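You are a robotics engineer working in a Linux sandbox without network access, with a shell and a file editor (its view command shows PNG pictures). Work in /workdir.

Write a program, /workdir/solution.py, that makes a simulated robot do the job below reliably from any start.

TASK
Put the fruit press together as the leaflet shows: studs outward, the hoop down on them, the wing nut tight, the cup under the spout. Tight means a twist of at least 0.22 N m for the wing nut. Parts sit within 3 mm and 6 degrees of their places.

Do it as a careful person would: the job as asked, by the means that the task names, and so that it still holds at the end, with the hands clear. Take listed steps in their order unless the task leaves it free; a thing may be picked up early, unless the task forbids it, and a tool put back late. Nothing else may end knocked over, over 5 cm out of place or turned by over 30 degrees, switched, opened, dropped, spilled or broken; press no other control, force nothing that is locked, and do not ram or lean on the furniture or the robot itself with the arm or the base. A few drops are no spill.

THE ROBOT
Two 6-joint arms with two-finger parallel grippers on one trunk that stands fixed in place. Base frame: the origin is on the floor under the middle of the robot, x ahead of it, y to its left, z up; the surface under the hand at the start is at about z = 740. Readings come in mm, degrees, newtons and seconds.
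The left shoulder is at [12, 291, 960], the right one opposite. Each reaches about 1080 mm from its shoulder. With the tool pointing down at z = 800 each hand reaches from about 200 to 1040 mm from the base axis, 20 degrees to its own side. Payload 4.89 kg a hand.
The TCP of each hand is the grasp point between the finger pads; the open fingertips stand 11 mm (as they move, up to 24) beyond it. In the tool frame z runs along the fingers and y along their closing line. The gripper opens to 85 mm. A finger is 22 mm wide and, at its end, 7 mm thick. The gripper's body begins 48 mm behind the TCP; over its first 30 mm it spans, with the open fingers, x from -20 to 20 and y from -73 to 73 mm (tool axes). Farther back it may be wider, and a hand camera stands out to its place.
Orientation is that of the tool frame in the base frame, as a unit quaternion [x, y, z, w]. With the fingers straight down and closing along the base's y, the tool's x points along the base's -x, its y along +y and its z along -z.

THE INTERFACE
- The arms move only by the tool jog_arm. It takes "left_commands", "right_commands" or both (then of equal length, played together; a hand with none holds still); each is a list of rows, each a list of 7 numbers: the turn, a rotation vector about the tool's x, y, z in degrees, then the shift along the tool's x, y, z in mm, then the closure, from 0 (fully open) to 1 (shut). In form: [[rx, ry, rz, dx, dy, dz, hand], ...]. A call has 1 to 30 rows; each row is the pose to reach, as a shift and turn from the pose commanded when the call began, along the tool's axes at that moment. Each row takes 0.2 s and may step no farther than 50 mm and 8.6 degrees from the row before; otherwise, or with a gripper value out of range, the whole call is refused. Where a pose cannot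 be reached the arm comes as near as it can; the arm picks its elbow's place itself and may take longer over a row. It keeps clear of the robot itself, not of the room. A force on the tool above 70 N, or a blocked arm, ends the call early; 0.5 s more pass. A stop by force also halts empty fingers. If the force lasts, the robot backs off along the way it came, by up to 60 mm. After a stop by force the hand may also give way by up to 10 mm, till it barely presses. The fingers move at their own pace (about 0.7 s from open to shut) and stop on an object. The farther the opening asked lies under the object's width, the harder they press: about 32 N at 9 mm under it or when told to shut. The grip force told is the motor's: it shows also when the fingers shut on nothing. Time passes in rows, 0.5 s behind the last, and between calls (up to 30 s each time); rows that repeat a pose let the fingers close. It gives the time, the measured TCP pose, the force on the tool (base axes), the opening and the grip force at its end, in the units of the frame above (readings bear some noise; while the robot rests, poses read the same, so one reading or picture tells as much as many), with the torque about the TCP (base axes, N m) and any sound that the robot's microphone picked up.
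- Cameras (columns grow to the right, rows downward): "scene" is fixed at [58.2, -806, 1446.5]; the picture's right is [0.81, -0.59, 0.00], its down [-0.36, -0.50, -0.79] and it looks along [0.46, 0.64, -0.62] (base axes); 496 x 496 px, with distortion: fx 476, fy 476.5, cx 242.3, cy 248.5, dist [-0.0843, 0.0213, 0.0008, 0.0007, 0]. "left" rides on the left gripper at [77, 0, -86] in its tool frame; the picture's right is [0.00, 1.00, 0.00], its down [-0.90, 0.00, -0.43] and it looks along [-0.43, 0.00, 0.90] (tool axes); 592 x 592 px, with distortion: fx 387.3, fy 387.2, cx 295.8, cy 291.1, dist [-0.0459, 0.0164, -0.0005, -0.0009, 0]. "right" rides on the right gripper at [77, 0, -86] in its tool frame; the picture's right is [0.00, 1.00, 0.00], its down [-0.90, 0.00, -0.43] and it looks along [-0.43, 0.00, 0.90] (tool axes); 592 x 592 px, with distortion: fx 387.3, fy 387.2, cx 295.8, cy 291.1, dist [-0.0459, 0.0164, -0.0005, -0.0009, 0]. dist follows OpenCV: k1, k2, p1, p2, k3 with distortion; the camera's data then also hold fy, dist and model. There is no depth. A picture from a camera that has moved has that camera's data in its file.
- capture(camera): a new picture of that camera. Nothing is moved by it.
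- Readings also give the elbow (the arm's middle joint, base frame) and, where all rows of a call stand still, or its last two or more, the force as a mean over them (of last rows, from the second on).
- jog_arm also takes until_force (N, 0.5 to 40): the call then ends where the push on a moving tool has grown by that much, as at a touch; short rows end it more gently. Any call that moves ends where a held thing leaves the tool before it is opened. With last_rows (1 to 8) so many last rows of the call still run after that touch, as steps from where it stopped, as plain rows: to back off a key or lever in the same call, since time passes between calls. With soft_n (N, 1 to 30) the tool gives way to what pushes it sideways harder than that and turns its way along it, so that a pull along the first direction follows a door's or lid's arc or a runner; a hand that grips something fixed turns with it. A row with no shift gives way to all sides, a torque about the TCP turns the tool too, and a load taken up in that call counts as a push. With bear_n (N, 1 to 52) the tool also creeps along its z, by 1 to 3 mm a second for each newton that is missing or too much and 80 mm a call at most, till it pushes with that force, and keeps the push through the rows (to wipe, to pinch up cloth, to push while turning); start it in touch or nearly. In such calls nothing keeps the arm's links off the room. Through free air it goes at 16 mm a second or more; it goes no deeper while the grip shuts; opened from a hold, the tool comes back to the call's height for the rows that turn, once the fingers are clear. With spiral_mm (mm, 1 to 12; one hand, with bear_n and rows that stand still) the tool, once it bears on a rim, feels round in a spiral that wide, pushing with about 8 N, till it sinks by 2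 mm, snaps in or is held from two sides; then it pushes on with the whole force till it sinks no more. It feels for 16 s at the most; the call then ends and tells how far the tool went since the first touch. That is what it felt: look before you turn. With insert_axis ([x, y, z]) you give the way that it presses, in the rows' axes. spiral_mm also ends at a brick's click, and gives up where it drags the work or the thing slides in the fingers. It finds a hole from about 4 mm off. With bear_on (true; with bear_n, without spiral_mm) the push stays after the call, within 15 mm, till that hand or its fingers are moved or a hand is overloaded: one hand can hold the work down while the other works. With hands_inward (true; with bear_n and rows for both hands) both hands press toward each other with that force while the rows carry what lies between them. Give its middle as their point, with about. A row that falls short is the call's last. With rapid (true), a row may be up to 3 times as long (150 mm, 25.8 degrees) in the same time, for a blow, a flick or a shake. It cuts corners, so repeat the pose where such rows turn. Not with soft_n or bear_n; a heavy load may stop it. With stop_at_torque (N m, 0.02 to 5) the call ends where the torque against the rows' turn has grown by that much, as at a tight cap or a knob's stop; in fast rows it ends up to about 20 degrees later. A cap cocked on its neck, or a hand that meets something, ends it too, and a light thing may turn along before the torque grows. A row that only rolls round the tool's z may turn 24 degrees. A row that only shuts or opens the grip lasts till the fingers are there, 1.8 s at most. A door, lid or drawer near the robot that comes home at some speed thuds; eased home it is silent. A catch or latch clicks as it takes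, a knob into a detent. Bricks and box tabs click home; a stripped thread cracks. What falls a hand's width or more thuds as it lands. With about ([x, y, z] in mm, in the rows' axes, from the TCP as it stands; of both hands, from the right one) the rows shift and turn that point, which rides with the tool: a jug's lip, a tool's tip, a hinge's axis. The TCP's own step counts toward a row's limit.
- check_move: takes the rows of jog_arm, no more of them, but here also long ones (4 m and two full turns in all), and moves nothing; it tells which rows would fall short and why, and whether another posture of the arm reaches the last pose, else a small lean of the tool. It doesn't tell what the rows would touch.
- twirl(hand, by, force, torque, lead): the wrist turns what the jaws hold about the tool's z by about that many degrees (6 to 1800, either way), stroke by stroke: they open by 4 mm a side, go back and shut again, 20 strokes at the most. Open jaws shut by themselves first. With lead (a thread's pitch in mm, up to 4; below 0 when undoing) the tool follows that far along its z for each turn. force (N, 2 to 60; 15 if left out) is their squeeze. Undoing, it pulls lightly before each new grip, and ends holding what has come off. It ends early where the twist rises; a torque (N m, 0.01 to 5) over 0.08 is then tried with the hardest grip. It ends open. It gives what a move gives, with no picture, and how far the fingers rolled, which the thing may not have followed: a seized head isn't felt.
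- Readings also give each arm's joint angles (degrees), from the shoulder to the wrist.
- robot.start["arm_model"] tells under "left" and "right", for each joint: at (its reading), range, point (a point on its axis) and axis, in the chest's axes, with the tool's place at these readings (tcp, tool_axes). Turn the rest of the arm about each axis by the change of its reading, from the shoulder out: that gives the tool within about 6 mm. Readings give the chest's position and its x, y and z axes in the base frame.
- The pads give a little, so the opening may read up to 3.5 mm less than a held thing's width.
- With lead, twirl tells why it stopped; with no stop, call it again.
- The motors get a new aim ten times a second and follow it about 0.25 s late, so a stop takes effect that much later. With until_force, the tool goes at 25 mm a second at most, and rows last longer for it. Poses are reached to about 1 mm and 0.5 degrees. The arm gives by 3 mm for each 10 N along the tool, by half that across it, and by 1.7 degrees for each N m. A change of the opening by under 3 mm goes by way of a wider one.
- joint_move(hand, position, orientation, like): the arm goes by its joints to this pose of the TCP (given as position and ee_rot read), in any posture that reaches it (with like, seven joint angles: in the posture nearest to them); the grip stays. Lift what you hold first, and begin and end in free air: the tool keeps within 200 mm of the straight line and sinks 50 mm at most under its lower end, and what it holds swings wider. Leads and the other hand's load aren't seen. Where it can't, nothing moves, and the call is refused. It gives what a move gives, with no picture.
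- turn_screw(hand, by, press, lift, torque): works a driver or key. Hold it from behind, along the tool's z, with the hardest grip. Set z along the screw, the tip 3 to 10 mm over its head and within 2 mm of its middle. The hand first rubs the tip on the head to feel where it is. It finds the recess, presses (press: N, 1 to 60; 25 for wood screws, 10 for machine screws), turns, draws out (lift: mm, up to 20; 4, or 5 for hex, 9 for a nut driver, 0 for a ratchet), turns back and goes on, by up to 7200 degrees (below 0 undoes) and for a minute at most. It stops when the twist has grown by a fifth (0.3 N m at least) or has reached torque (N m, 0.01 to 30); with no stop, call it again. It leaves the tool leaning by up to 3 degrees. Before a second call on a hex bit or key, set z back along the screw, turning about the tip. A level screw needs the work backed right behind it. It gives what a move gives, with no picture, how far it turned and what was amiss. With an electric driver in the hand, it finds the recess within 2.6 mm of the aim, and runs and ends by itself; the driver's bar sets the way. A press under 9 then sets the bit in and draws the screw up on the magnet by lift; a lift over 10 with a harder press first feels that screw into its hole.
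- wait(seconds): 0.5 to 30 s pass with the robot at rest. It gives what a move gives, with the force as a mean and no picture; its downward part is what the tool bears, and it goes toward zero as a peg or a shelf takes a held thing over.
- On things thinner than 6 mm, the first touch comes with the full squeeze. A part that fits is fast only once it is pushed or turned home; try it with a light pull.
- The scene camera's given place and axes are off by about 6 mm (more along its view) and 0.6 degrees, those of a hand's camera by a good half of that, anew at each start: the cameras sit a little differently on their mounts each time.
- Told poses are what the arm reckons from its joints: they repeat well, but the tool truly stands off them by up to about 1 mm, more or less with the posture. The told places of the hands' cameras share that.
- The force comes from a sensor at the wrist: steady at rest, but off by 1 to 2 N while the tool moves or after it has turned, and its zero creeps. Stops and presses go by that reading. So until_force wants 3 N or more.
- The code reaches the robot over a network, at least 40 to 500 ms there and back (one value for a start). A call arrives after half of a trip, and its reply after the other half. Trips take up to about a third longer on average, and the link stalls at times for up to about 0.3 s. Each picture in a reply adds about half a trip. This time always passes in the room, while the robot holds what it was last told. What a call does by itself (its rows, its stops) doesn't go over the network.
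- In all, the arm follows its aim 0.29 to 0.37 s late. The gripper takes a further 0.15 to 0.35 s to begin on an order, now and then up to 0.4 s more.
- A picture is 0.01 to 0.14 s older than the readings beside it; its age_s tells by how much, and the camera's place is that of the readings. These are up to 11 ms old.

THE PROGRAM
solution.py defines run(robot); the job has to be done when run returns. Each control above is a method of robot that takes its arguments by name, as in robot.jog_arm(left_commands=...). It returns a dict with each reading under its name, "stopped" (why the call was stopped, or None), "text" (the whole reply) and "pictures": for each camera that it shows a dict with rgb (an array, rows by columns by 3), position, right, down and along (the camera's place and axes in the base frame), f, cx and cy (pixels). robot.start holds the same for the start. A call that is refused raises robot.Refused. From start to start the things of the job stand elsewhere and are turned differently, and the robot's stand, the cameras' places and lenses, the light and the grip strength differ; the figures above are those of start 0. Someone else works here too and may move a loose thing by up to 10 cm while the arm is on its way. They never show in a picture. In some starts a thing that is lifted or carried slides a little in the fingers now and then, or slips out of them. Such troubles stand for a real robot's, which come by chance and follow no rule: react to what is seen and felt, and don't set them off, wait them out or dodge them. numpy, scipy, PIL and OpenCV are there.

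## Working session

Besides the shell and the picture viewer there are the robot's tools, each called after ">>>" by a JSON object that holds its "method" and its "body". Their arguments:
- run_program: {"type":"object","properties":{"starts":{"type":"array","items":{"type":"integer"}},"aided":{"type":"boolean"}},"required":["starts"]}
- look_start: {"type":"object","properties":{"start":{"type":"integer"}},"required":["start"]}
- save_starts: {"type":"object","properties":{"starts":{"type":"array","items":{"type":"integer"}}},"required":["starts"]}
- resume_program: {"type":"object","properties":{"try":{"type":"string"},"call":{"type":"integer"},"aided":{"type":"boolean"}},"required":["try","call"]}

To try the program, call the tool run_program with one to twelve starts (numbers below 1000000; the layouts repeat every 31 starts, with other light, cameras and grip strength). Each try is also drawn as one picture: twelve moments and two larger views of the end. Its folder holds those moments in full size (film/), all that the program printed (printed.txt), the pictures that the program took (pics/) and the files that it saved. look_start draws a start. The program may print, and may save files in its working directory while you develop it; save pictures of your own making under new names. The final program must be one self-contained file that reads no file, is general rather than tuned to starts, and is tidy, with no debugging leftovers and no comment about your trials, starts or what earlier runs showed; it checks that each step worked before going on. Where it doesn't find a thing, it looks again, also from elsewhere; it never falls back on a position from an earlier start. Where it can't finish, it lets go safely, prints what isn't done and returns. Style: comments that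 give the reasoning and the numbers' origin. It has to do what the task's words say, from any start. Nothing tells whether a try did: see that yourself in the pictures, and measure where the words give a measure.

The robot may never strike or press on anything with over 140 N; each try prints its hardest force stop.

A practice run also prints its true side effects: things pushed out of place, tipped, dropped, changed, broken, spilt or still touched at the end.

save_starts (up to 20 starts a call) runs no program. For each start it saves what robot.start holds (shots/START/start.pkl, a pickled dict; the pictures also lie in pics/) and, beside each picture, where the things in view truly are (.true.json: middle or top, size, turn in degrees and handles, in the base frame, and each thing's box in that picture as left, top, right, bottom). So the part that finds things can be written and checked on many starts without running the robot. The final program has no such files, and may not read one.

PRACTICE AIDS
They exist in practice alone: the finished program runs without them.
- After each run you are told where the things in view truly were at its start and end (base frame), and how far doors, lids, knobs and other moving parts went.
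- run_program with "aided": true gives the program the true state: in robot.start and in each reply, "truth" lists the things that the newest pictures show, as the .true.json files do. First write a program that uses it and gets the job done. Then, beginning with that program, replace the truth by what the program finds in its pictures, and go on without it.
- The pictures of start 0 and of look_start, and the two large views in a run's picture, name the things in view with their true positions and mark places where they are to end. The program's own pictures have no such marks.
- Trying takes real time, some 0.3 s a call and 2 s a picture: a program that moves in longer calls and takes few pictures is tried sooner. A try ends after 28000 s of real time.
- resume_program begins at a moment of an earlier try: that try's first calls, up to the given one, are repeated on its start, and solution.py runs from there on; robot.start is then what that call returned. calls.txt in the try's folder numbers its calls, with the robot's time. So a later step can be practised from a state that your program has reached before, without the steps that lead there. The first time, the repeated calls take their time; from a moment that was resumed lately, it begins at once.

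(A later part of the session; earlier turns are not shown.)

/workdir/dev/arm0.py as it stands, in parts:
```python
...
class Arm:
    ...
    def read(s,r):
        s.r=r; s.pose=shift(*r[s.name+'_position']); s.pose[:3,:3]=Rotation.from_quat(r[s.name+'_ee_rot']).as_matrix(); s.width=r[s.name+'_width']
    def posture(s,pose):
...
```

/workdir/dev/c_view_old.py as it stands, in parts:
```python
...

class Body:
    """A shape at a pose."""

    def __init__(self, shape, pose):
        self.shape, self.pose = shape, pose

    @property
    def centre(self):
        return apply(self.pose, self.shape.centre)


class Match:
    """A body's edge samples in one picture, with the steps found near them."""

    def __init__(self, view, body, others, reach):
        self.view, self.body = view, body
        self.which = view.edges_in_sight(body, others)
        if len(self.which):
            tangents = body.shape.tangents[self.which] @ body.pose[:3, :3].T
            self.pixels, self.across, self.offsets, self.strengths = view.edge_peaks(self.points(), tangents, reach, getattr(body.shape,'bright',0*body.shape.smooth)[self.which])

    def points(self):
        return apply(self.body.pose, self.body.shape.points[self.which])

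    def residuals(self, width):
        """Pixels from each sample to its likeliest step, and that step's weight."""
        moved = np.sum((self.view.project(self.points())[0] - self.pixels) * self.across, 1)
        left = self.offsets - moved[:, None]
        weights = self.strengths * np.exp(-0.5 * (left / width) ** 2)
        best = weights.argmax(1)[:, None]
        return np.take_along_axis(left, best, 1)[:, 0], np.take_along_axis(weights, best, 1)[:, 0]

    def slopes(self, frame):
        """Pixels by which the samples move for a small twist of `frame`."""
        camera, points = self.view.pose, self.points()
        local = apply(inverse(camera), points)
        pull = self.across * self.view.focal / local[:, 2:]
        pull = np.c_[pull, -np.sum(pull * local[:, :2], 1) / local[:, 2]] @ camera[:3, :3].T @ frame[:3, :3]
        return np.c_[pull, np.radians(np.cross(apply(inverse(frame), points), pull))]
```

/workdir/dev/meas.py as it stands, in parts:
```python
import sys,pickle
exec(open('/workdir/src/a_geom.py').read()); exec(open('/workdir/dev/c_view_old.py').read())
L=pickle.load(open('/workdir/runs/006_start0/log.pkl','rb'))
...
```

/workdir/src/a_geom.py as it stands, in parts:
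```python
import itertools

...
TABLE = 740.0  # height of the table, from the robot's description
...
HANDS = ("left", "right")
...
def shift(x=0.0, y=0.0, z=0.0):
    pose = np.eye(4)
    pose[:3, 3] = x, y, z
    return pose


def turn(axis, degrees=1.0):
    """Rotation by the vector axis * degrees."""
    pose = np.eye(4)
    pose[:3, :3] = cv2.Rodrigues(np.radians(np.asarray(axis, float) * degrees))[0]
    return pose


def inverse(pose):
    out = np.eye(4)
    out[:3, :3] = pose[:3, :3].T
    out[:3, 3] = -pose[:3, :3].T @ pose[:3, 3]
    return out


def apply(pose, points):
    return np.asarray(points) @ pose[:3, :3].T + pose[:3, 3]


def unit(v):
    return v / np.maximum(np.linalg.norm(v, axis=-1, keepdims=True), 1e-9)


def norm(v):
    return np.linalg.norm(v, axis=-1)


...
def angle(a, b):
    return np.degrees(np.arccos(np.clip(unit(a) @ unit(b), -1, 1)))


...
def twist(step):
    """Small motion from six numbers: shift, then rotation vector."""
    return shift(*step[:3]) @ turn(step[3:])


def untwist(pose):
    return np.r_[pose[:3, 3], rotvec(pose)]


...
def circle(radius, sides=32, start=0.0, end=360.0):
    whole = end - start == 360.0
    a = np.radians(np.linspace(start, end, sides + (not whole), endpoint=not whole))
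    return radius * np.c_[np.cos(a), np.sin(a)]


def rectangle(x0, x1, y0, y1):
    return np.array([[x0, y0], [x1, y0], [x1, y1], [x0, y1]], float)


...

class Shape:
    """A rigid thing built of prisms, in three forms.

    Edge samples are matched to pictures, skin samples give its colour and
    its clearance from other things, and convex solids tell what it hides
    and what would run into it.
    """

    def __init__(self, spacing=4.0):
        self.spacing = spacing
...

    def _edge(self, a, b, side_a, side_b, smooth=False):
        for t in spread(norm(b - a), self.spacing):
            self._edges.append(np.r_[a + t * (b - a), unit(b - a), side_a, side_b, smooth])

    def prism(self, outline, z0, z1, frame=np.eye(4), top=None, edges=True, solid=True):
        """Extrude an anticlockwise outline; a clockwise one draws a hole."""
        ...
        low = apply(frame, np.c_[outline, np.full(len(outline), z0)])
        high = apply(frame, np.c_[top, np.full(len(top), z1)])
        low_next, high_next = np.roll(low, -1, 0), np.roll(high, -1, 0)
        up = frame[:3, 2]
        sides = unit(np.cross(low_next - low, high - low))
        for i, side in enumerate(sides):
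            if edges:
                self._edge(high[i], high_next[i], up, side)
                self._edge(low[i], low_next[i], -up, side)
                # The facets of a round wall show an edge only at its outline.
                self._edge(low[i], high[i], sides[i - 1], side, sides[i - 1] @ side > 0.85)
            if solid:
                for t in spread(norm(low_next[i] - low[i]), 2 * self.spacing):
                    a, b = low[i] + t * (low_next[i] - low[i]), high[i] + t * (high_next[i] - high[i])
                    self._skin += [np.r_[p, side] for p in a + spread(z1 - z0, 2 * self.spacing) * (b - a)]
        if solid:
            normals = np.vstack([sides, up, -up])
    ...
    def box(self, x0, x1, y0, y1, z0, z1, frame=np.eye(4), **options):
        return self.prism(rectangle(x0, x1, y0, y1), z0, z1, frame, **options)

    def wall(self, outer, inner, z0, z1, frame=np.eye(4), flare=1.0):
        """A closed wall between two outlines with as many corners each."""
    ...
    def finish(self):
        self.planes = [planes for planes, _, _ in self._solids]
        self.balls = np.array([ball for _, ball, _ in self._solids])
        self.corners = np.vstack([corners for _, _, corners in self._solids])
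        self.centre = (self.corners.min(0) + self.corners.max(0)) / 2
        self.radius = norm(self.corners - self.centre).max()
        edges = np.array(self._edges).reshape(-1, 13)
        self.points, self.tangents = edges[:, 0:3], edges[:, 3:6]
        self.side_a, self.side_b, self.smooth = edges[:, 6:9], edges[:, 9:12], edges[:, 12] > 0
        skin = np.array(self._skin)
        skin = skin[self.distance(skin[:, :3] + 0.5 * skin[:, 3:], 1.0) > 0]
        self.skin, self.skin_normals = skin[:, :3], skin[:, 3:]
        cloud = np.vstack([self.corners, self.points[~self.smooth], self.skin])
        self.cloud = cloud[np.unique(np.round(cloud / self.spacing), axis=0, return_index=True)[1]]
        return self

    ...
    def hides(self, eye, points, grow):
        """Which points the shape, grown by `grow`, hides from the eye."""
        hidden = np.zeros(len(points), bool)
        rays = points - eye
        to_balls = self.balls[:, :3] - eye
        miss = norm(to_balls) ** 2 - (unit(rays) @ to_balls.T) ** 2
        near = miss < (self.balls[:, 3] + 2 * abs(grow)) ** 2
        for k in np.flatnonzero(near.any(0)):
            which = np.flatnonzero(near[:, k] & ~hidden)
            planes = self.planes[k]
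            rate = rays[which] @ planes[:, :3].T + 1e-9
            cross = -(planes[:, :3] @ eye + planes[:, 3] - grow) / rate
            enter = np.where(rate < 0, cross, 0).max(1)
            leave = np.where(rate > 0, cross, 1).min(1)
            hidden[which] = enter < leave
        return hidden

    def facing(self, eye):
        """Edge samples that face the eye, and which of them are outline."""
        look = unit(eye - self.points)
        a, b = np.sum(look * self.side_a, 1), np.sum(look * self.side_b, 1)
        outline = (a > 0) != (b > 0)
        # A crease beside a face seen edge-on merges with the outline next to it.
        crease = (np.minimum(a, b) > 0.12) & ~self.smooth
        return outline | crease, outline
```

View /workdir/tmp/a.png

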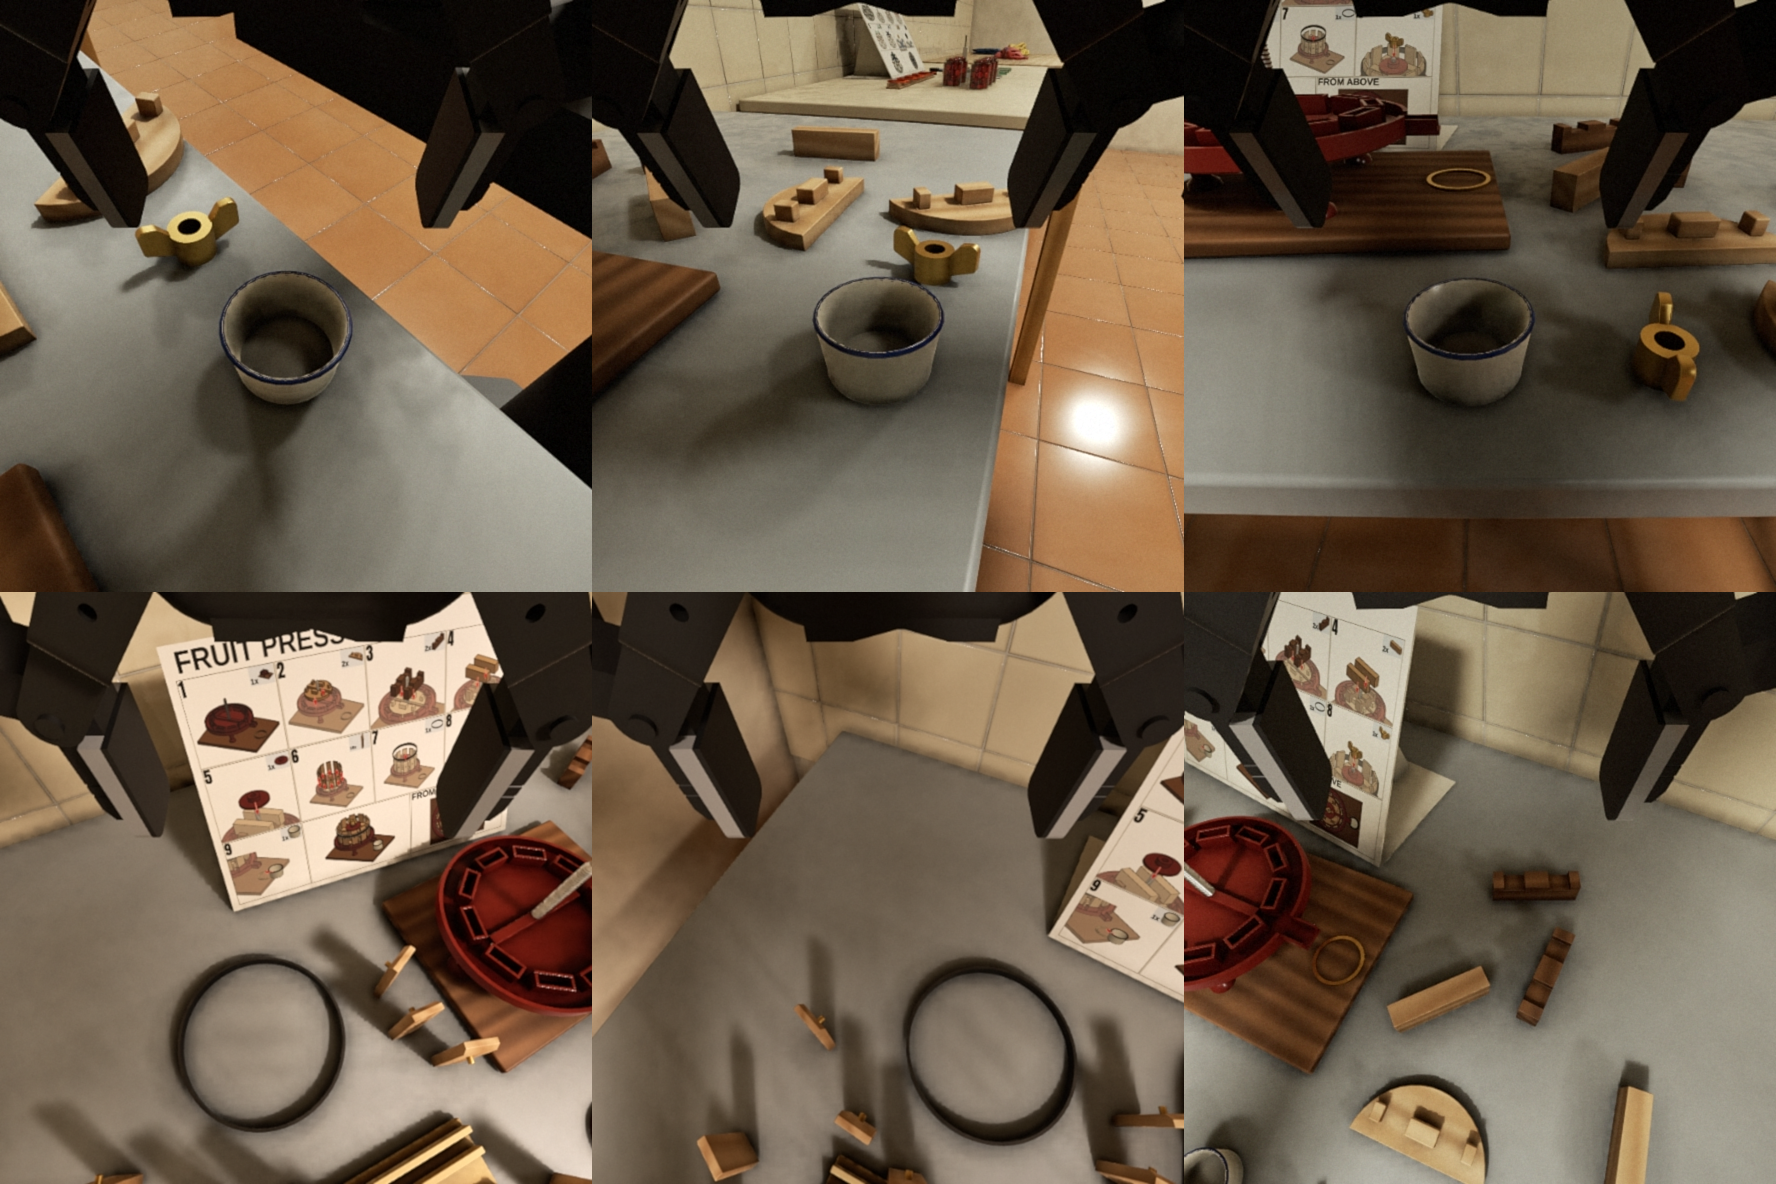

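```bash
cd /workdir && python3 - <<'E'
s=open('src/a_geom.py').read()
s=s.replace("self._edge(low[i], low_next[i], -up, side)","self._edge(low[i], low_next[i], side, -up)")
s=s.replace('''        edges = np.array(self._edges).reshape(-1, 13)
''','''        edges = np.array(self._edges).reshape(-1, 13)
        edges = edges[self.distance(edges[:, :3], 1.0) > -0.3]
''')
s=s.replace('''        skin = np.array(self._skin)
''','''        self.ridge = np.zeros(len(edges), bool)  # edges whose top face is the brighter side
        skin = np.array(self._skin)
''')
s=s.replace('''        """Edge samples that face the eye, and which of them are outline."""''','''        """Edge samples that face the eye, and the side (+1 left, -1 right, 0 both) the shape is on."""''')
s=s.replace("return outline | crease, outline","return outline | crease, outline * np.sign(a)")
s=s.replace('''    def _edge(self, a, b, side_a, side_b, smooth=False):
''','''    def _edge(self, a, b, side_a, side_b, smooth=False):
        """Sample the edge between two faces; seen from outside, side_a is on its left."""
''')
s=s.replace('''        self.corners = np.vstack([corners for _, _, corners in self._solids])
''','''        self.hulls = [corners for _, _, corners in self._solids]
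        self.corners = np.vstack(self.hulls)
''')
s=s.replace('''class Shape:
''','''def scattered(points, count):
    """Indices of `count` points that lie far from each other."""
    chosen, distance = [0], norm(points - points[0])
    while len(chosen) < min(count, len(points)):
        chosen.append(distance.argmax())
        distance = np.minimum(distance, norm(points - points[chosen[-1]]))
    return np.array(chosen)


class Shape:
''')
s+='''

class Body:
    """A shape at a pose."""

    def __init__(self, shape, pose, colour=None):
        self.shape, self.pose, self.colour = shape, pose, colour

    @property
    def centre(self):
        return apply(self.pose, self.shape.centre)

    @property
    def cloud(self):
        return apply(self.pose, self.shape.cloud)

    @property
    def bottom(self):
        return apply(self.pose, self.shape.corners)[:, 2].min()

    def distance(self, points, limit):
        return self.shape.distance(apply(inverse(self.pose), points), limit)

    def overlap(self, other):
        """How deep two bodies run into each other."""
        if norm(self.centre - other.centre) > self.shape.radius + other.shape.radius:
            return 0.0
        return -min(self.distance(other.cloud, 0).min(), other.distance(self.cloud, 0).min())
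'''
open('src/a_geom.py','w').write(s)
E
cat > src/b_parts.py <<'E'
# --------------------------------------------------------------------------
# The kit. Sizes were measured in close-up pictures. The press's frame has its
# origin on the table under the spindle and its x toward the spout; a part's
# frame has its origin under it and its z up as the part sits in the press.
# --------------------------------------------------------------------------

BASE_TOP, TRAY_FLOOR, SOCKET_TOP, SPINDLE_TOP = 16.0, 64.0, 82.0, 170.0
SOCKETS = [turn(Z, 36 * k) @ shift(0, 80, TRAY_FLOOR) for k in range(10)]
CUP_SEAT = shift(152.5, 0, BASE_TOP)
STUD = np.array([0, 8.0, 63.2])
SIDEWAYS = turn(Z, 90) @ turn(X, 90)  # extrudes a y-z profile along x


def press_shape():
    shape = Shape(5).box(-117.5, 189.5, -115.5, 115.5, 0, BASE_TOP - 0.7)
    shape.wall(circle(109.7, 48), circle(105.6, 48), 61, 76.2)
    shape.prism(circle(106, 24), 60, TRAY_FLOOR, edges=False)
    for socket in SOCKETS:
        shape.wall(rectangle(-19.5, 19.5, -8.5, 8.5), rectangle(-16.4, 16.4, -5.4, 5.4),
                   0, SOCKET_TOP - TRAY_FLOOR, socket)
    shape.box(-65.4, 65.4, -6, 6, TRAY_FLOOR, 72).prism(circle(6, 16), 72, SPINDLE_TOP - 2.5)
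    shape.wall(circle(30, 24), circle(26, 24), -0.7, 3.8, CUP_SEAT)
    shape.box(109, 135, 10, 13, 61, 73.6).box(109, 135, -13, -10, 61, 73.6)
    shape.box(109, 135, -10, 10, 60, TRAY_FLOOR, edges=False).finish()
    # The two edges of a thin wall are told apart by its lit top.
    height, radius = shape.points[:, 2], norm(shape.points[:, :2])
    shape.ridge = (shape.side_a[:, 2] > 0.9) & (height > 17) & (height < 100) & (abs(radius - 109.7) > 1)
    return shape


def rack_shape():
    shape = Shape(6).box(-124, 124, -45, 45, 0, 10)
    for y in (-35.3, -16, 16, 35.3):
        shape.box(-122, 122, y - 2.4, y + 2.4, 10, 25.5)
    return shape.finish()


def leaflet_shape():
    shape = Shape(10).box(0, 304, -212, 212, -3, 0, shift(z=2) @ turn(Y, -60))
    return shape.box(4, 188, -212, 212, 0, 2, edges=False).finish()


def board_shape():
    shape = Shape(3).prism(circle(69, 24, 5.8, 174.2), 0, 14)
    for x0, x1 in ((-52, -41.5), (-14.6, 14.6), (41.5, 52)):
        shape.box(x0, x1, 22.4, 37.5, 14, 28)
    return shape.finish()


def notched_shape():
    half = [(54, 0), (54, 34), (41.2, 34), (41.2, 26), (14.8, 26), (14.8, 34)]
    profile = np.array(half + [(-y, z) for y, z in reversed(half)])
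    shape = Shape(3).prism(profile, -12, 12, SIDEWAYS, solid=False)
    for y0, y1, top in ((-54, 54, 26), (-54, -41.2, 34), (-14.8, 14.8, 34), (41.2, 54, 34)):
        shape.box(-12, 12, y0, y1, 0, top, edges=False)
    return shape.finish()


def plain_shape():
    return Shape(3).box(-12, 12, -54, 54, 0, 34).finish()


def plate_shape():
    return Shape(3).wall(circle(40), circle(6.7), 0, 6).wall(circle(16, 24), circle(6.7, 24), 6, 18).finish()


def stave_shape():
    profile = np.array([(-4.9, 0), (4.9, 0), (4.9, 90), (0.9, 98), (-4.9, 98)])
    shape = Shape(2.5).prism(profile, -15.7, 15.7, SIDEWAYS)
    return shape.prism(circle(3, 12), -3.1, 3.2, shift(*STUD) @ turn(X, -90)).finish()


def hoop_shape():
    return Shape(5).wall(circle(90.6, 48), circle(87.6, 48), 0, 16.2).finish()


def nut_shape():
    shape = Shape(2).wall(circle(12.3, 24), circle(6.4, 24), 0, 20.6)
    wing = np.array([(11, 5.4), (28.7, 13), (28.7, 26.5), (27, 30), (21, 30), (11, 20.6)])
    for side in (0, 180):
        shape.prism(wing, -2.8, 2.8, turn(Z, side) @ turn(X, 90))
    return shape.finish()


def cup_shape():
    shape = Shape(3).wall(circle(23.6), circle(21.6), 1.5, 33.5, flare=1.11)
    return shape.prism(circle(21.6, 16), 0, 3, edges=False).finish()


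def fingertip(width):
    """How far the tips stand beyond the TCP; the fingers swing out as they close."""
    return np.interp(width, (0, 21, 42, 59, 85), (24, 24.3, 22.3, 19.3, 11))


@functools.lru_cache(None)
def hand_shape(width, inner=None):
    """The hand in its tool frame; with `inner`, all it sweeps while closing to that width."""
    half, tip = width / 2, fingertip(width)
    near, far = (half, tip) if inner is None else (inner / 2, max(tip, fingertip(inner)))
    knuckle = np.array([(-6, -95), (76, -95), (max(66, half + 33), -35), (half + 31, tip - 44),
                        (half + 12, tip - 37), (half - 1, tip - 37)])
    shape = Shape(20)
    for side in (np.eye(4), turn(Z, 180)):
        shape.box(-11, 11, near, half + 7.5, tip - 38, far, side)
        shape.box(-11, 11, half, half + 12.5, tip - 38, tip - 6, side)
        shape.prism(knuckle, -19.5, 19.5, side @ SIDEWAYS)
    shape.box(-22, 22, -38, 38, -80, -48).prism(circle(39, 12), -100, -75).prism(circle(42, 12), -290, -100)
    return shape.box(36, 98, -18, 18, -130, -80).box(-60, -36, -25, 25, -124, -81).finish()


class Kind:
    """What all things of one sort share. `fold` is their symmetry about z (0: round)."""

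    def __init__(self, name, shape, colour, fold, count=1):
        self.name, self.shape, self.colour, self.fold, self.count = name, shape, colour, fold, count


PRESS = Kind("press", press_shape(), None, 1)
RACK = Kind("rack", rack_shape(), "wood", 2)
LEAFLET = Kind("leaflet", leaflet_shape(), None, 1)
BOARD = Kind("half-round board", board_shape(), "wood", 1, 2)
NOTCHED = Kind("notched block", notched_shape(), "wood", 2, 2)
PLAIN = Kind("plain block", plain_shape(), "wood", 2, 2)
PLATE = Kind("pressure plate", plate_shape(), "red", 0)
STAVE = Kind("stave", stave_shape(), "wood", 1, 10)
HOOP = Kind("hoop", hoop_shape(), "iron", 0)
NUT = Kind("wing nut", nut_shape(), "wood", 2)
CUP = Kind("cup", cup_shape(), "grey", 0)


class Thing(Body):
    """One thing on the table."""

    def __init__(self, kind, pose):
        super().__init__(kind.shape, pose, kind.colour)
        self.kind = kind
E
sed -i 's/^import itertools/import functools\nimport itertools/' src/a_geom.py
cat > src/c_view.py <<'E'
# --------------------------------------------------------------------------
# Pictures, and fitting shapes to them
# --------------------------------------------------------------------------

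def ramp(value, low, high):
    return np.clip((value - low) / (high - low), 0, 1)


def lookup(image, pixels):
    """The image's values at the nearest pixels; its border stands for all outside."""
    columns = np.clip(pixels[..., 0] + 0.5, 0, image.shape[1] - 1).astype(int)
    rows = np.clip(pixels[..., 1] + 0.5, 0, image.shape[0] - 1).astype(int)
    return image[rows, columns]


class Camera:
    """What is learned about one camera: how it truly sits, and its colour cast."""

    def __init__(self):
        self.mount = np.eye(4)
        self.casts = []


class View:
    """One picture, freed of lens distortion, and the hand that hides a part of it."""

    def __init__(self, picture, camera, hand=None):
        self.camera, self.hand = camera, [hand] if hand else []
        self.told = shift(*picture["position"])
        axes = np.array([picture[k] for k in ("right", "down", "along")], float).T
        self.told[:3, :3] = Rotation.from_matrix(axes).as_matrix()
        self.lens = np.array([[picture["f"], 0, picture["cx"]],
                              [0, picture.get("fy", picture["f"]), picture["cy"]], [0, 0, 1]])
        raw = np.asarray(picture["rgb"], np.float32)
        maps = cv2.initUndistortRectifyMap(self.lens, np.array(picture.get("dist", [0] * 5), float),
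                                           None, self.lens, raw.shape[1::-1], cv2.CV_32FC1)
        flat = cv2.remap(raw, *maps, cv2.INTER_CUBIC, borderMode=cv2.BORDER_REPLICATE)
        self.image = np.clip(cv2.GaussianBlur(flat, (0, 0), 0.7), 0, 255)
        self._likeness = {}
        # The table is grey and nearly all else is warmer, so the cooler pixels give the cast.
        logs = np.log(cv2.resize(self.image, (64, 64), interpolation=cv2.INTER_AREA).reshape(-1, 3) + 8)
        logs = logs[(logs.min(1) > np.log(70)) & (logs.max(1) < np.log(245))]
        logs = logs[abs(logs[:, 0] - logs[:, 2] - 0.1) < 0.25]
        if len(logs) > 200 or not camera.casts:
            camera.casts.append(np.percentile(np.vstack([logs[:, :1] - logs, [0, 0, 0]]), 35, axis=0))

    @property
    def pose(self):
        return self.told @ self.camera.mount

    @property
    def eye(self):
        return self.pose[:3, 3]

    @property
    def matrix(self):
        return self.lens @ inverse(self.pose)[:3]

    def project(self, points):
        """Pixels and depths of base-frame points."""
        rays = apply(self.matrix, points)
        return rays[..., :2] / np.maximum(rays[..., 2:], 1e-3), rays[..., 2]

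    def likeness(self, colour):
        """For each pixel, from 0 to 1, whether it can be of that colour."""
        if colour not in self._likeness:
            smooth = cv2.GaussianBlur(self.image, (0, 0), 0.8)
            logs = np.log(smooth + 8)
            _, red, warm = np.moveaxis(logs[..., :1] - logs - np.median(self.camera.casts, axis=0), 2, 0)
            if colour == "wood":
                like = ramp(warm, 0.14, 0.28) * ramp(red - 0.68 * warm, 0.1, 0)
            elif colour == "red":
                like = ramp(red - 0.62 * warm, 0.0, 0.06)
            elif colour == "iron":
                like = ramp(smooth[..., 0], 90, 50) * ramp(warm, 0.5, 0.3)
            else:
                like = ramp(warm, 0.35, 0.2)
            self._likeness[colour] = np.maximum(like, ramp(smooth[..., 1], 225, 245)).astype(np.float32)
        return self._likeness[colour]

    @functools.cached_property
    def grain(self):
        """Direction of the nearest edge at each pixel, as a vector at twice its angle."""
        logs = np.log(self.image + 25)
        dx, dy = (cv2.Sobel(logs, -1, i, 1 - i) / 8 for i in (1, 0))
        xx, yy, xy = (cv2.GaussianBlur((a * b).sum(2), (0, 0), 1.3) for a, b in ((dx, dx), (dy, dy), (dx, dy)))
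        return np.dstack([xx - yy, 2 * xy]) / (xx + yy + 0.03 ** 2)[..., None]

    def cover(self, bodies):
        """For each pixel, the depth beyond which the hand or the bodies hide everything."""
        depth = np.full(self.image.shape[:2], 5000.0, np.float32)
        patches = [self.project(apply(body.pose, hull)) for body in self.hand + bodies for hull in body.shape.hulls]
        for pixels, depths in sorted(patches, key=lambda patch: -patch[1].max()):
            if depths.min() > 1:
                cv2.fillConvexPoly(depth, cv2.convexHull(np.round(pixels).astype(np.int32)), depths.max())
        depth[:2] = depth[-2:] = depth[:, :2] = depth[:, -2:] = 0
        return depth

    def shows(self, points, bodies=()):
        """Which points are in the picture, hidden neither by the hand nor by the bodies."""
        pixels, depths = self.project(points)
        free = (depths > 20) & np.all((pixels > 5) & (pixels < np.array(self.image.shape[1::-1]) - 6), 1)
        eye = self.eye
        rays = unit(points - eye)
        for body, margin in [(b, 1.0) for b in self.hand] + [(b, 0.5) for b in bodies]:
            to_body = body.centre - eye
            if free.any() and np.min(to_body @ to_body - (rays @ to_body) ** 2) < (body.shape.radius + 3) ** 2:
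                back = inverse(body.pose)
                free[free] = ~body.shape.hides(apply(back, eye), apply(back, points[free]), margin)
        return free


class Match:
    """A body's edges in one picture, each sample with the steps in colour found across it."""

    def __init__(self, view, body, others, reach):
        self.view, self.body = view, body
        shape = body.shape
        eye = apply(inverse(body.pose), view.eye)
        facing, inward = shape.facing(eye)
        which = np.flatnonzero(facing)
        which = which[view.shows(apply(body.pose, shape.points[which]), [b for b in others if b is not body])]
        self.which = which = which[~shape.hides(eye, shape.points[which], -0.15)]
        if len(which) == 0:
            return
        self.pixels = view.project(self.points())[0]
        along = view.project(apply(body.pose, shape.points[which] + shape.tangents[which]))[0] - self.pixels
        # An edge that points at the camera is short in the picture and counts less.
        self.lengths = np.minimum(norm(along) * shape.spacing / 2.5, 1)
        along = unit(along)
        self.across = along[:, ::-1] * [1, -1]
        steps = np.arange(-reach - 1, reach + 1.01, 0.5)
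        line = self.pixels[:, None] + steps[:, None] * self.across[:, None]
        strips = [cv2.remap(view.image, (line + k * along[:, None]).astype(np.float32), None,
                            cv2.INTER_CUBIC, borderMode=cv2.BORDER_REPLICATE) for k in (-1.5, 0, 1.5)]
        profile = sum(strips) / 3
        change = profile[:, 2:] - profile[:, :-2]
        slope = norm(change)
        before, here, after = slope[:, :-2], slope[:, 1:-1], slope[:, 2:]
        # A step that runs some other way changes along the edge as well.
        skew = norm(strips[2] - strips[0])[:, 2:-2] / 2
        contrast = np.maximum(here - skew, 0) / (norm(profile[:, 2:-2]) + 40)
        strength = ((here > before) & (here >= after)) * contrast ** 2 / (contrast ** 2 + 0.025 ** 2)
        strength *= ~shape.ridge[which, None] | (change[:, 1:-1].sum(2) > 0)
        if body.colour:
            inside = line[:, 2:-2] + 1.5 * (inward[which, None] * self.across)[:, None]
            strength *= 0.25 + 0.75 * lookup(view.likeness(body.colour), inside)
        offset = steps[2:-2] + np.clip(0.25 * (before - after) / np.minimum(before - 2 * here + after, -1e-6), -1, 1)
        best = np.argsort(-strength, 1)[:, :4]
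        self.offsets, self.strengths = np.take_along_axis(offset, best, 1), np.take_along_axis(strength, best, 1)

    def points(self):
        return apply(self.body.pose, self.body.shape.points[self.which])

    def residuals(self, width):
        """Pixels from each sample to its likeliest step, and that step's weight."""
        moved = np.sum((self.view.project(self.points())[0] - self.pixels) * self.across, 1)
        left = self.offsets - moved[:, None]
        weights = self.strengths * np.exp(-0.5 * (left / width) ** 2)
        best = np.arange(len(left)), weights.argmax(1)
        return left[best], weights[best] * self.lengths

    def slopes(self, frame):
        """Pixels by which the samples move for a small twist of `frame`."""
        matrix, points = self.view.matrix, self.points()
        pixels, depths = self.view.project(points)
        pull = np.c_[self.across, -np.sum(self.across * pixels, 1)] / depths[:, None] @ matrix[:, :3] @ frame[:3, :3]
        return np.c_[pull, np.radians(np.cross(apply(inverse(frame), points), pull))]


def matches(body, views, others, reach):
    return [m for m in (Match(view, body, others, reach) for view in views) if len(m.which)]


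# How far a pose may be off before it is fitted: shifts along, then turns about x, y and z.
STANDING = (8, 8, 0.02, 0.01, 0.01, 10)
ANYHOW = (8, 8, 8, 10, 10, 10)
MOUNT_PLAY = (3, 3, 4, 0.4, 0.4, 0.4)
EDGE_NOISE = 1.5  # pixels; more than a sample's own, since neighbours err together


def fit(bodies, views, others, play, reaches, frame=None, cameras=()):
    """Move the bodies, and the given cameras' mounts, till the edges match the pictures.

    `play` is in the axes of `frame`, or of the base at each body's centre.
    """
    frames = [shift(*body.centre) if frame is None else frame for body in bodies]
    starts = [body.pose for body in bodies]
    stiffness = (EDGE_NOISE / np.array(list(play) * len(bodies) + list(MOUNT_PLAY) * len(cameras))) ** 2
    state = np.array([np.zeros(6)] * len(bodies) + [untwist(camera.mount) for camera in cameras])
    for reach in reaches:
        found = [(i, m) for i, body in enumerate(bodies) for m in matches(body, views, others, reach)]
        for width in (reach / 2, reach / 3, reach / 4):
            normal, right = np.diag(stiffness), -stiffness * state.ravel()
            for i, match in found:
                left, weight = match.residuals(width)
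                slopes, where = match.slopes(frames[i]), 6 * i + np.arange(6)
                if match.view.camera in cameras:
                    k = len(bodies) + cameras.index(match.view.camera)
                    slopes, where = np.c_[slopes, -match.slopes(match.view.pose)], np.r_[where, 6 * k + np.arange(6)]
                normal[np.ix_(where, where)] += slopes.T @ (slopes * weight[:, None])
                right[where] += slopes.T @ (weight * left)
            state += np.linalg.solve(normal, right).reshape(-1, 6)
            for body, axes, start, step in zip(bodies, frames, starts, state):
                body.pose = axes @ twist(step) @ inverse(axes) @ start
            for camera, step in zip(cameras, state[len(bodies):]):
                camera.mount = twist(step)


def support(body, views, others):
    """The share of the body's visible edges that the pictures confirm, and how much is visible."""
    found = matches(body, views, others, 3)
    visible = sum(m.lengths.sum() for m in found)
    return sum(m.residuals(1.2)[1].sum() for m in found) / (visible + 5), visible
E
cat > src/d_find.py <<'E'
# --------------------------------------------------------------------------
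# Finding things: colour says where a thing can be, edge directions rank the
# poses there, and the best of these are fitted and must be well confirmed.
# --------------------------------------------------------------------------

GRID = 4.0  # mm; about three pixels from a viewing distance


def yaws(kind, rest=np.eye(4), fold=None):
    """The rest turned about the vertical, in steps that move its ends by about 1.5 GRID."""
    fold = kind.fold if fold is None else fold
    if fold == 0:
        return [rest]
    reach = norm(apply(rest, kind.shape.corners - kind.shape.centre)[:, :2]).max()
    count = int(np.ceil(2 * np.pi * reach / (1.5 * GRID) / fold))
    return [turn(Z, 360 / fold * k / count) @ rest for k in range(count)]


class Search:
    """Looks for things within a box of the room, in a set of pictures."""

    def __init__(self, views, known, low, high):
        self.views, self.known = views, list(known)
        self.low = np.array(low, float)
        self.cells = np.ceil((np.array(high) - self.low) / GRID).astype(int) + 1
        self.covers = [view.cover(self.known) for view in views]

    def hull(self, colour):
        """For each cell, the share of the pictures that show the colour there."""
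        nx, ny, nz = self.cells
        votes, voters = np.zeros((2, nz, nx, ny), np.float32)
        rows, columns = np.ogrid[:nx, :ny]
        for view, cover in zip(self.views, self.covers):
            both = np.dstack([cv2.dilate(view.likeness(colour), np.ones((5, 5))), cover])
            matrix = view.matrix
            for k in range(nz):
                warp = np.c_[GRID * matrix[:, 1], GRID * matrix[:, 0], apply(matrix, self.low + GRID * k * Z)]
                layer = cv2.warpPerspective(both, warp, (ny, nx), flags=cv2.INTER_NEAREST | cv2.WARP_INVERSE_MAP)
                depth = warp[2, 0] * columns + warp[2, 1] * rows + warp[2, 2]
                sees = (depth > 40) & (depth < np.minimum(layer[..., 1], 800))
                votes[k] += sees * layer[..., 0]
                voters[k] += sees
        return np.moveaxis(votes / (voters + 0.05), 0, 2)

    def places(self, kind, hull, rotation, levels):
        """Where the thing, turned that way and standing on one of the levels, lies within its colour."""
        skin = apply(rotation, kind.shape.skin[scattered(kind.shape.skin, 24)])
        bottom = apply(rotation, kind.shape.corners)[:, 2].min()
        places = [np.zeros((0, 3))]
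        for level in levels:
            layer = int(round((level - bottom + skin[0, 2] - self.low[2]) / GRID))
            if 0 <= layer < self.cells[2]:
                spots = self.low[:2] + GRID * np.argwhere(hull[:, :, layer] > 0.45) - skin[0, :2]
                places.append(np.c_[spots, np.full(len(spots), level - bottom)])
        places = np.vstack(places)
        lack = np.zeros(len(places))
        for n, point in enumerate(skin):
            cell = np.clip(np.round((places + point - self.low) / GRID).astype(int), 0, self.cells - 1)
            lack += 1 - hull[tuple(cell.T)]
            keep = lack < 0.7 + 0.17 * n
            places, lack = places[keep], lack[keep]
        return places

    def ranked(self, kind, rotation, places, count=30):
        """The best poses among the places, by how well edges in the pictures run along the thing's."""
        shape = kind.shape
        sharp = np.flatnonzero(~shape.smooth)
        which = sharp[scattered(shape.points[sharp], 60)]
        points, tangents, side_a, side_b = (apply(rotation, v[which]).astype(np.float32) for v in
                                            (shape.points, shape.tangents, shape.side_a, shape.side_b))
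        total, seen = np.zeros((2, len(places)))
        for view, cover in zip(self.views, self.covers):
            pixels, depths = view.project(places + points.mean(0))
            size = view.lens[0, 0] * shape.radius / 2 / np.maximum(depths, 1)
            inside = np.all(abs(pixels - view.lens[:2, 2]) < view.lens[:2, 2] + size[:, None], 1)
            live = np.flatnonzero(inside & (depths > 60) & (total + 5 > 0.3 * seen))
            matrix = view.matrix.astype(np.float32)
            ahead = tangents @ matrix[:, :3].T
            for batch in np.array_split(live, len(live) // 2000 + 1):
                to_eye = (view.eye - places[batch]).astype(np.float32)
                rays = apply(matrix, places[batch].astype(np.float32))[:, None] + points @ matrix[:, :3].T
                pixels = rays[..., :2] / np.maximum(rays[..., 2:], 1)
                visible = (rays[..., 2] < lookup(cover, pixels)) & (
                    (to_eye @ side_a.T > np.sum(points * side_a, 1)) | (to_eye @ side_b.T > np.sum(points * side_b, 1)))
                dx, dy = (ahead[:, k] - pixels[..., k] * ahead[:, 2] for k in (0, 1))
                grain = lookup(view.grain, pixels)
                along = (grain[..., 0] * (dy * dy - dx * dx) - 2 * grain[..., 1] * dx * dy) / (dx * dx + dy * dy + 1)
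                total[batch] += np.sum(along * visible, 1)
                seen[batch] += visible.sum(1)
        score = total / (seen + 40)
        best = []
        while len(best) < count and len(score) and score.max() > 0.12:
            place = places[score.argmax()]
            best.append((score.max(), shift(*place) @ rotation))
            score[norm(places - place) < 2.5 * GRID] = 0
        return best

    def candidates(self, kind, rotations, levels):
        """Things at their likeliest poses, the best first."""
        hull = self.hull(kind.colour)
        found = [each for rotation in rotations
                 for each in self.ranked(kind, rotation, self.places(kind, hull, rotation, levels))]
        return [(score,Thing(kind, pose)) for score, pose in sorted(found, key=lambda each: -each[0])]


def best_views(body, views, count):
    """The pictures that show most of the body, and from closest."""
    points = body.cloud[::len(body.shape.cloud) // 20]
    worth = [view.shows(points).mean() / norm(view.eye - body.centre) for view in views]
    return [views[i] for i in np.argsort(worth)[::-1][:count] if worth[i] > 0.3 * max(worth)]
E
cat > dev/lib.py <<'E'
import sys,pickle,time,glob,os
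for f in sorted(glob.glob('/workdir/src/[a-z]_*.py')): exec(compile(open(f).read(),f,'exec'))
np.set_printoptions(suppress=True,precision=2,linewidth=160)
def sheet(ims,cols,fn='/workdir/tmp/a.png'):
    ims=list(ims)
    while len(ims)%cols: ims.append(ims[0]*0)
    cv2.imwrite(fn,np.vstack([np.hstack(ims[i:i+cols]) for i in range(0,len(ims),cols)]))
def overlay(v,bodies,size=592,crop=None,gam=.8,dot=10,others=None):
    c,s=np.array([296,296.]),296
    if crop is not None: c=v.project(np.array(crop[:3],float))[0]; s=crop[3]*387/norm(v.eye-crop[:3])
    k=size/(2*s); M=np.array([[-k,0,size/2+k*c[0]],[0,-k,size/2+k*c[1]]])
    im=cv2.warpAffine((255*(v.image[:,:,::-1]/255.)**gam).astype(np.uint8),M,(size,size),flags=cv2.INTER_CUBIC)
    for i,b in enumerate(bodies):
        for m in matches(b,[v],others or bodies,2):
            for p in m.pixels@M[:,:2].T+M[:,2]: cv2.circle(im,(int(p[0]*16),int(p[1]*16)),dot,[(0,255,0),(255,255,0),(255,0,255),(255,100,50)][i%4],-1,cv2.LINE_AA,4)
    return im
def loadsurvey(s):
    D=pickle.load(open(sorted(glob.glob(f'/workdir/runs/0[01][089]_start{s}/log.pkl'))[0],'rb'))
    C={h:Camera() for h in HANDS}; V=[]
    for l in D['log']:
        T=np.eye(4); T[:3,3],T[:3,:3]=l['pose']
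        V.append(View(l['pic'],C[l['h']],Body(hand_shape(85),T)))
    return D,C,V
E
cat > tmp/d1.py <<'E'
exec(open('/workdir/dev/lib.py').read())
s=int(sys.argv[1]); t0=time.time()
D,C,V=loadsurvey(s)
p=[t for t in D['truth'] if t['name']=='press base'][0]
press=Thing(PRESS,shift(*p['centre'][:2],TABLE)@turn(Z,p['yaw'])@shift(-36))
fit([press],V[:3]+V[10:13],[],STANDING,(12,8,5,3),cameras=list(C.values()))
print(untwist(press.pose),[untwist(c.mount) for c in C.values()],[round(support(press,[v],[])[0],2) for v in V[:3]+V[10:13]],time.time()-t0)
S=press.pose[:3,3]; known=[press]
for kind in (RACK,HOOP,PLATE,BOARD,NOTCHED,PLAIN,STAVE,NUT,CUP):
    se=Search(V,known,S+[-330,-720,-4],S+[300,680,116])
    c=se.candidates(kind,yaws(kind),[TABLE,TABLE+10] if kind is STAVE else [TABLE])
    print(kind.name,len(c),round(time.time()-t0,1))
    tried=[]; n=0
    for sc,t in c:
        if any(norm(t.centre-o)<12 for o in tried) or any(t.overlap(k)>4 for k in known): continue
        tried.append(t.centre)
        vs=best_views(t,V,5)
        fit([t],vs,known,STANDING,(5,3))
        su=support(t,vs,known)
        print('   %.2f'%sc,untwist(t.pose)[[0,1,2,5]].round(1),len(vs),np.round(su,2))
        if su[0]>.45 and n<kind.count: known.append(t); n+=1
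        if len(tried)>=kind.count+2: break
print(time.time()-t0)
sheet([overlay(V[i],known) for i in (4,9,13,16)],2)
E
python3 tmp/d1.py 0
```

```text
[591.12 -40.05 740.     0.     0.   -87.  ] [array([0., 0., 0., 0., 0., 0.]), array([0., 0., 0., 0., 0., 0.])] [0.0, 0.0, 0.0, 0.0, 0.0, 0.0] 0.21875882148742676
rack 235 2.3
   0.69 [412.1 266.  740.   90. ] 0 [0. 0.]
   0.62 [408.1 254.  740.   90. ] 0 [0. 0.]
   0.62 [412.1 278.  740.   90. ] 0 [0. 0.]
hoop 1 2.8
   0.77 [614.9 289.9 740.    0. ] 0 [0. 0.]
pressure plate 4 3.2
   0.55 [361.7  -6.2 740.    0. ] 0 [0. 0.]
   0.28 [349.7  -6.2 740.    0. ] 0 [0. 0.]
half-round board 895 5.1
   0.51 [ 379.6 -431.9  740.    36.5] 0 [0. 0.]
   0.49 [ 460.  -364.4  740.   -86.6] 0 [0. 0.]
   0.42 [362.9 180.8 740.  -95.7] 0 [0. 0.]
   0.41 [368.  187.6 740.  -86.6] 0 [0. 0.]
notched block 326 6.4
   0.43 [ 683.7 -412.1  740.    86.9] 0 [0. 0.]
   0.43 [ 790.6 -359.3  740.    24.8] 0 [0. 0.]
   0.36 [ 609.8 -318.2  740.    49.7] 0 [0. 0.]
   0.34 [414.1 190.  740.    0. ] 0 [0. 0.]
plain block 566 8.0
   0.61 [ 609.8 -318.2  740.    49.7] 0 [0. 0.]
   0.56 [ 558.4 -543.9  740.    99.3] 0 [0. 0.]
   0.54 [386.1 194.  740.    0. ] 0 [0. 0.]
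   0.54 [438.1 194.  740.    0. ] 0 [0. 0.]
stave 570 10.0
   0.52 [506.  113.6 740.   75.8] 0 [0. 0.]
   0.51 [ 422.   470.6  740.  -113.7] 0 [0. 0.]
   0.50 [ 546.   454.6  740.  -113.7] 0 [0. 0.]
   0.48 [486.4 378.3 740.  -94.7] 0 [0. 0.]
   0.48 [362.5  94.  740.  -56.8] 0 [0. 0.]
   0.47 [358.4 450.3 740.  -94.7] 0 [0. 0.]
   0.46 [361.5  91.3 750.  113.7] 0 [0. 0.]
   0.46 [405.6 273.2 750.   94.7] 0 [0. 0.]
   0.45 [462.8 319.5 750.  -75.8] 0 [0. 0.]
   0.44 [605.5 135.3 740.  113.7] 0 [0. 0.]
   0.44 [457.6 309.2 750.   94.7] 0 [0. 0.]
   0.43 [410.8 271.5 740.  -75.8] 0 [0. 0.]
wing nut 231 11.1
   0.24 [445.9 271.8 740.  101.2] 0 [0. 0.]
   0.23 [447.5 323.9 740.   90. ] 0 [0. 0.]
   0.23 [435.5 283.9 740.   90. ] 0 [0. 0.]
cup 30 11.8
   0.24 [ 841.5 -749.7  740.     0. ] 0 [0. 0.]
   0.23 [ 573.5 -497.7  740.     0. ] 0 [0. 0.]
   0.22 [ 777.5 -745.7  740.     0. ] 0 [0. 0.]
11.823799133300781
```

View /workdir/tmp/a.png

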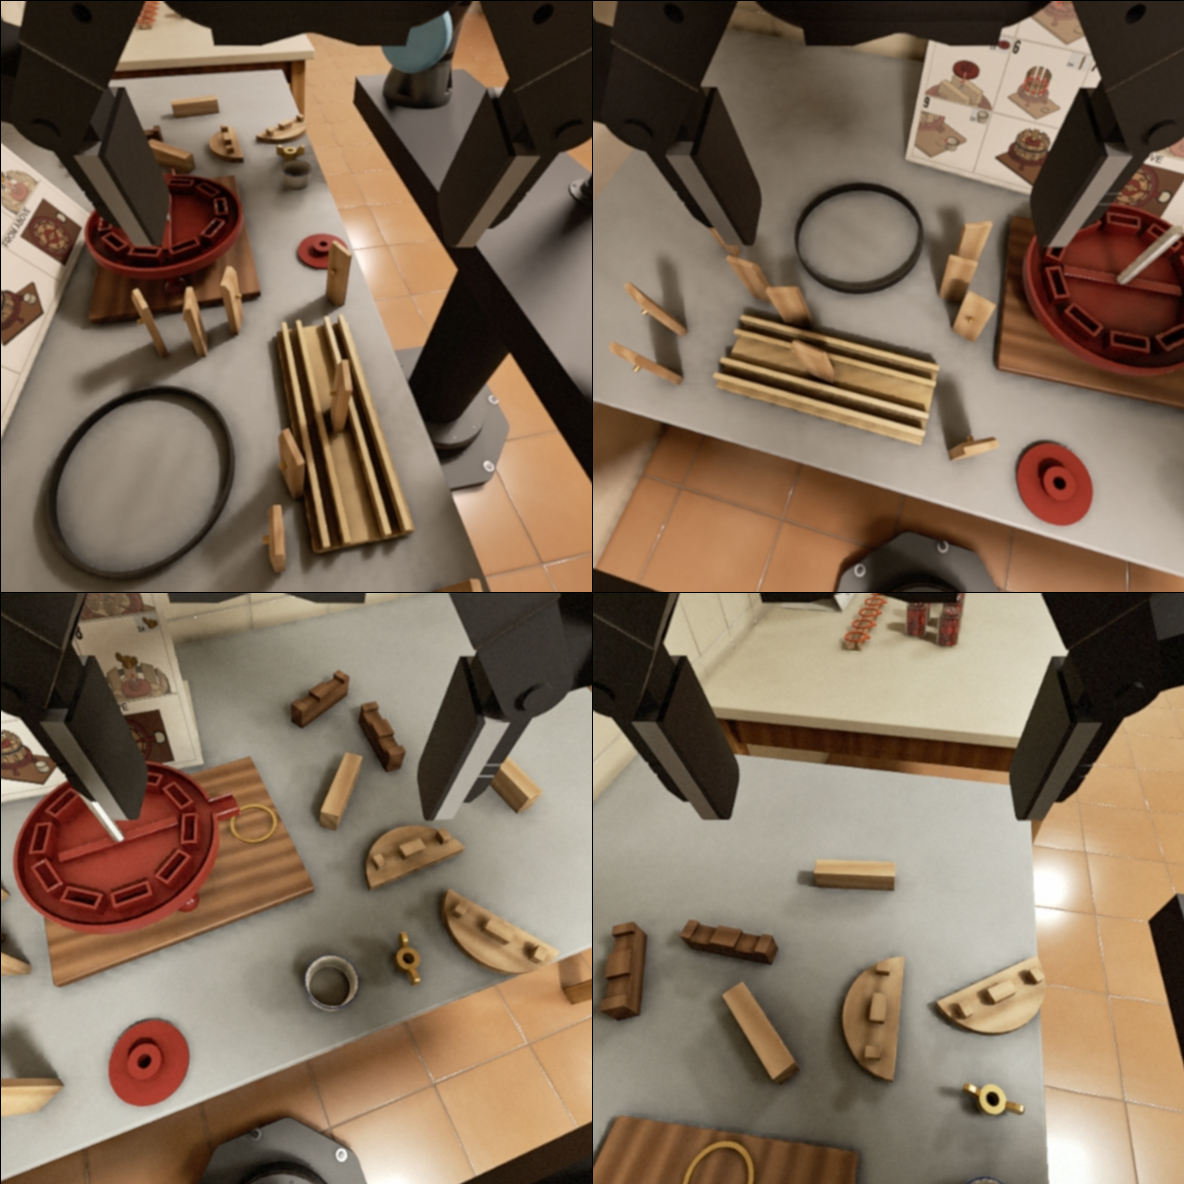

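```bash
cd /workdir && sed -i 's/hidden\[which\] = enter < leave/hidden[which] = (enter > 0) \& (enter < leave)/' src/a_geom.py && python3 tmp/d1.py 0
```

```text
[590.68 -40.29 740.    -0.    -0.   -87.37] [array([ 2.11,  2.06,  1.01, -0.21, -0.01, -0.02]), array([-4.81, -2.45,  1.73, -0.11,  0.1 , -0.05])] [np.float64(0.71), np.float64(0.78), np.float64(0.69), np.float64(0.72), np.float64(0.77), np.float64(0.7)] 0.6270442008972168
rack 312 3.1
   0.71 [414.4 266.7 740.   92.4] 5 [   0.47 2803.42]
   0.21 [264.  -22.3 740.   89.9] 4 [   0.13 1615.48]
   0.20 [ 265.3 -625.   740.    88.7] 2 [  0.14 911.55]
hoop 1 3.8
   0.80 [613.9 288.3 740.   -0.2] 5 [   0.71 1995.37]
pressure plate 2 4.3
   0.67 [362.2  -8.1 740.   -0.5] 5 [   0.73 1219.3 ]
half-round board 945 6.5
   0.57 [ 460.8 -369.   740.   -85.9] 5 [   0.72 1118.16]
   0.56 [ 376.9 -433.   740.    34.9] 5 [   0.66 1198.56]
   0.34 [ 597.2 -353.8  740.   -52.5] 5 [   0.16 1244.15]
   0.18 [ 599.1 -362.8  740.   -59.4] 5 [   0.13 1294.49]
notched block 357 8.7
   0.51 [ 684.2 -416.9  740.    88. ] 5 [  0.75 867.53]
   0.51 [ 789.6 -362.5  740.    26. ] 5 [  0.73 788.56]
   0.42 [ 609.1 -321.8  740.    49.8] 5 [  0.52 798.05]
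   0.35 [ 557.  -545.3  740.    96.8] 5 [  0.53 696.01]
plain block 564 10.3
   0.70 [ 609.  -321.9  740.    49.7] 5 [  0.79 580.89]
   0.63 [ 556.9 -544.8  740.    97.2] 5 [  0.8  518.66]
   0.21 [554.3 132.  740.  111.7] 5 [  0.13 608.5 ]
   0.17 [741.8 -53.4 740.   25.1] 5 [  0.14 518.78]
stave 570 12.6
   0.56 [507.8 116.2 740.   72.8] 5 [  0.65 604.02]
   0.55 [366.5  93.1 740.  -61.6] 5 [  0.61 472.27]
   0.55 [ 547.7  458.7  740.  -110.3] 5 [  0.7  443.71]
   0.55 [554.4 142.6 740.  -93.1] 5 [  0.71 470.44]
   0.54 [ 421.6  474.1  740.  -116.6] 5 [  0.45 491.71]
   0.52 [360.7 450.3 740.  -99.2] 4 [  0.54 378.48]
   0.51 [607.2 135.6 740.  114.4] 5 [  0.52 574.68]
   0.50 [488.8 381.4 740.  -95.2] 5 [  0.67 395.7 ]
   0.49 [409.1 271.6 750.  -97.5] 5 [  0.62 452.56]
   0.46 [468.2 324.6 740.  106.2] 5 [  0.47 508.12]
   0.45 [392.5 289.5 740.   96.3] 5 [  0.25 360.77]
   0.42 [461.4 317.2 750.   97.2] 5 [  0.3  378.64]
wing nut 250 14.0
   0.39 [ 366.6 -299.9  740.   169. ] 5 [  0.65 627.27]
   0.21 [478.6 339.8 740.   88.3] 5 [  0.11 306.39]
   0.19 [479.5 355.7 740.   83.6] 5 [  0.13 327.47]
cup 30 14.9
   0.24 [ 576.1 -501.6  740.     0.9] 5 [  0.06 698.  ]
   0.24 [ 563.8 -502.7  740.     0.2] 5 [  0.07 704.35]
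   0.23 [ 532.5 -508.2  740.    -0.3] 5 [  0.07 637.57]
15.013385772705078
```

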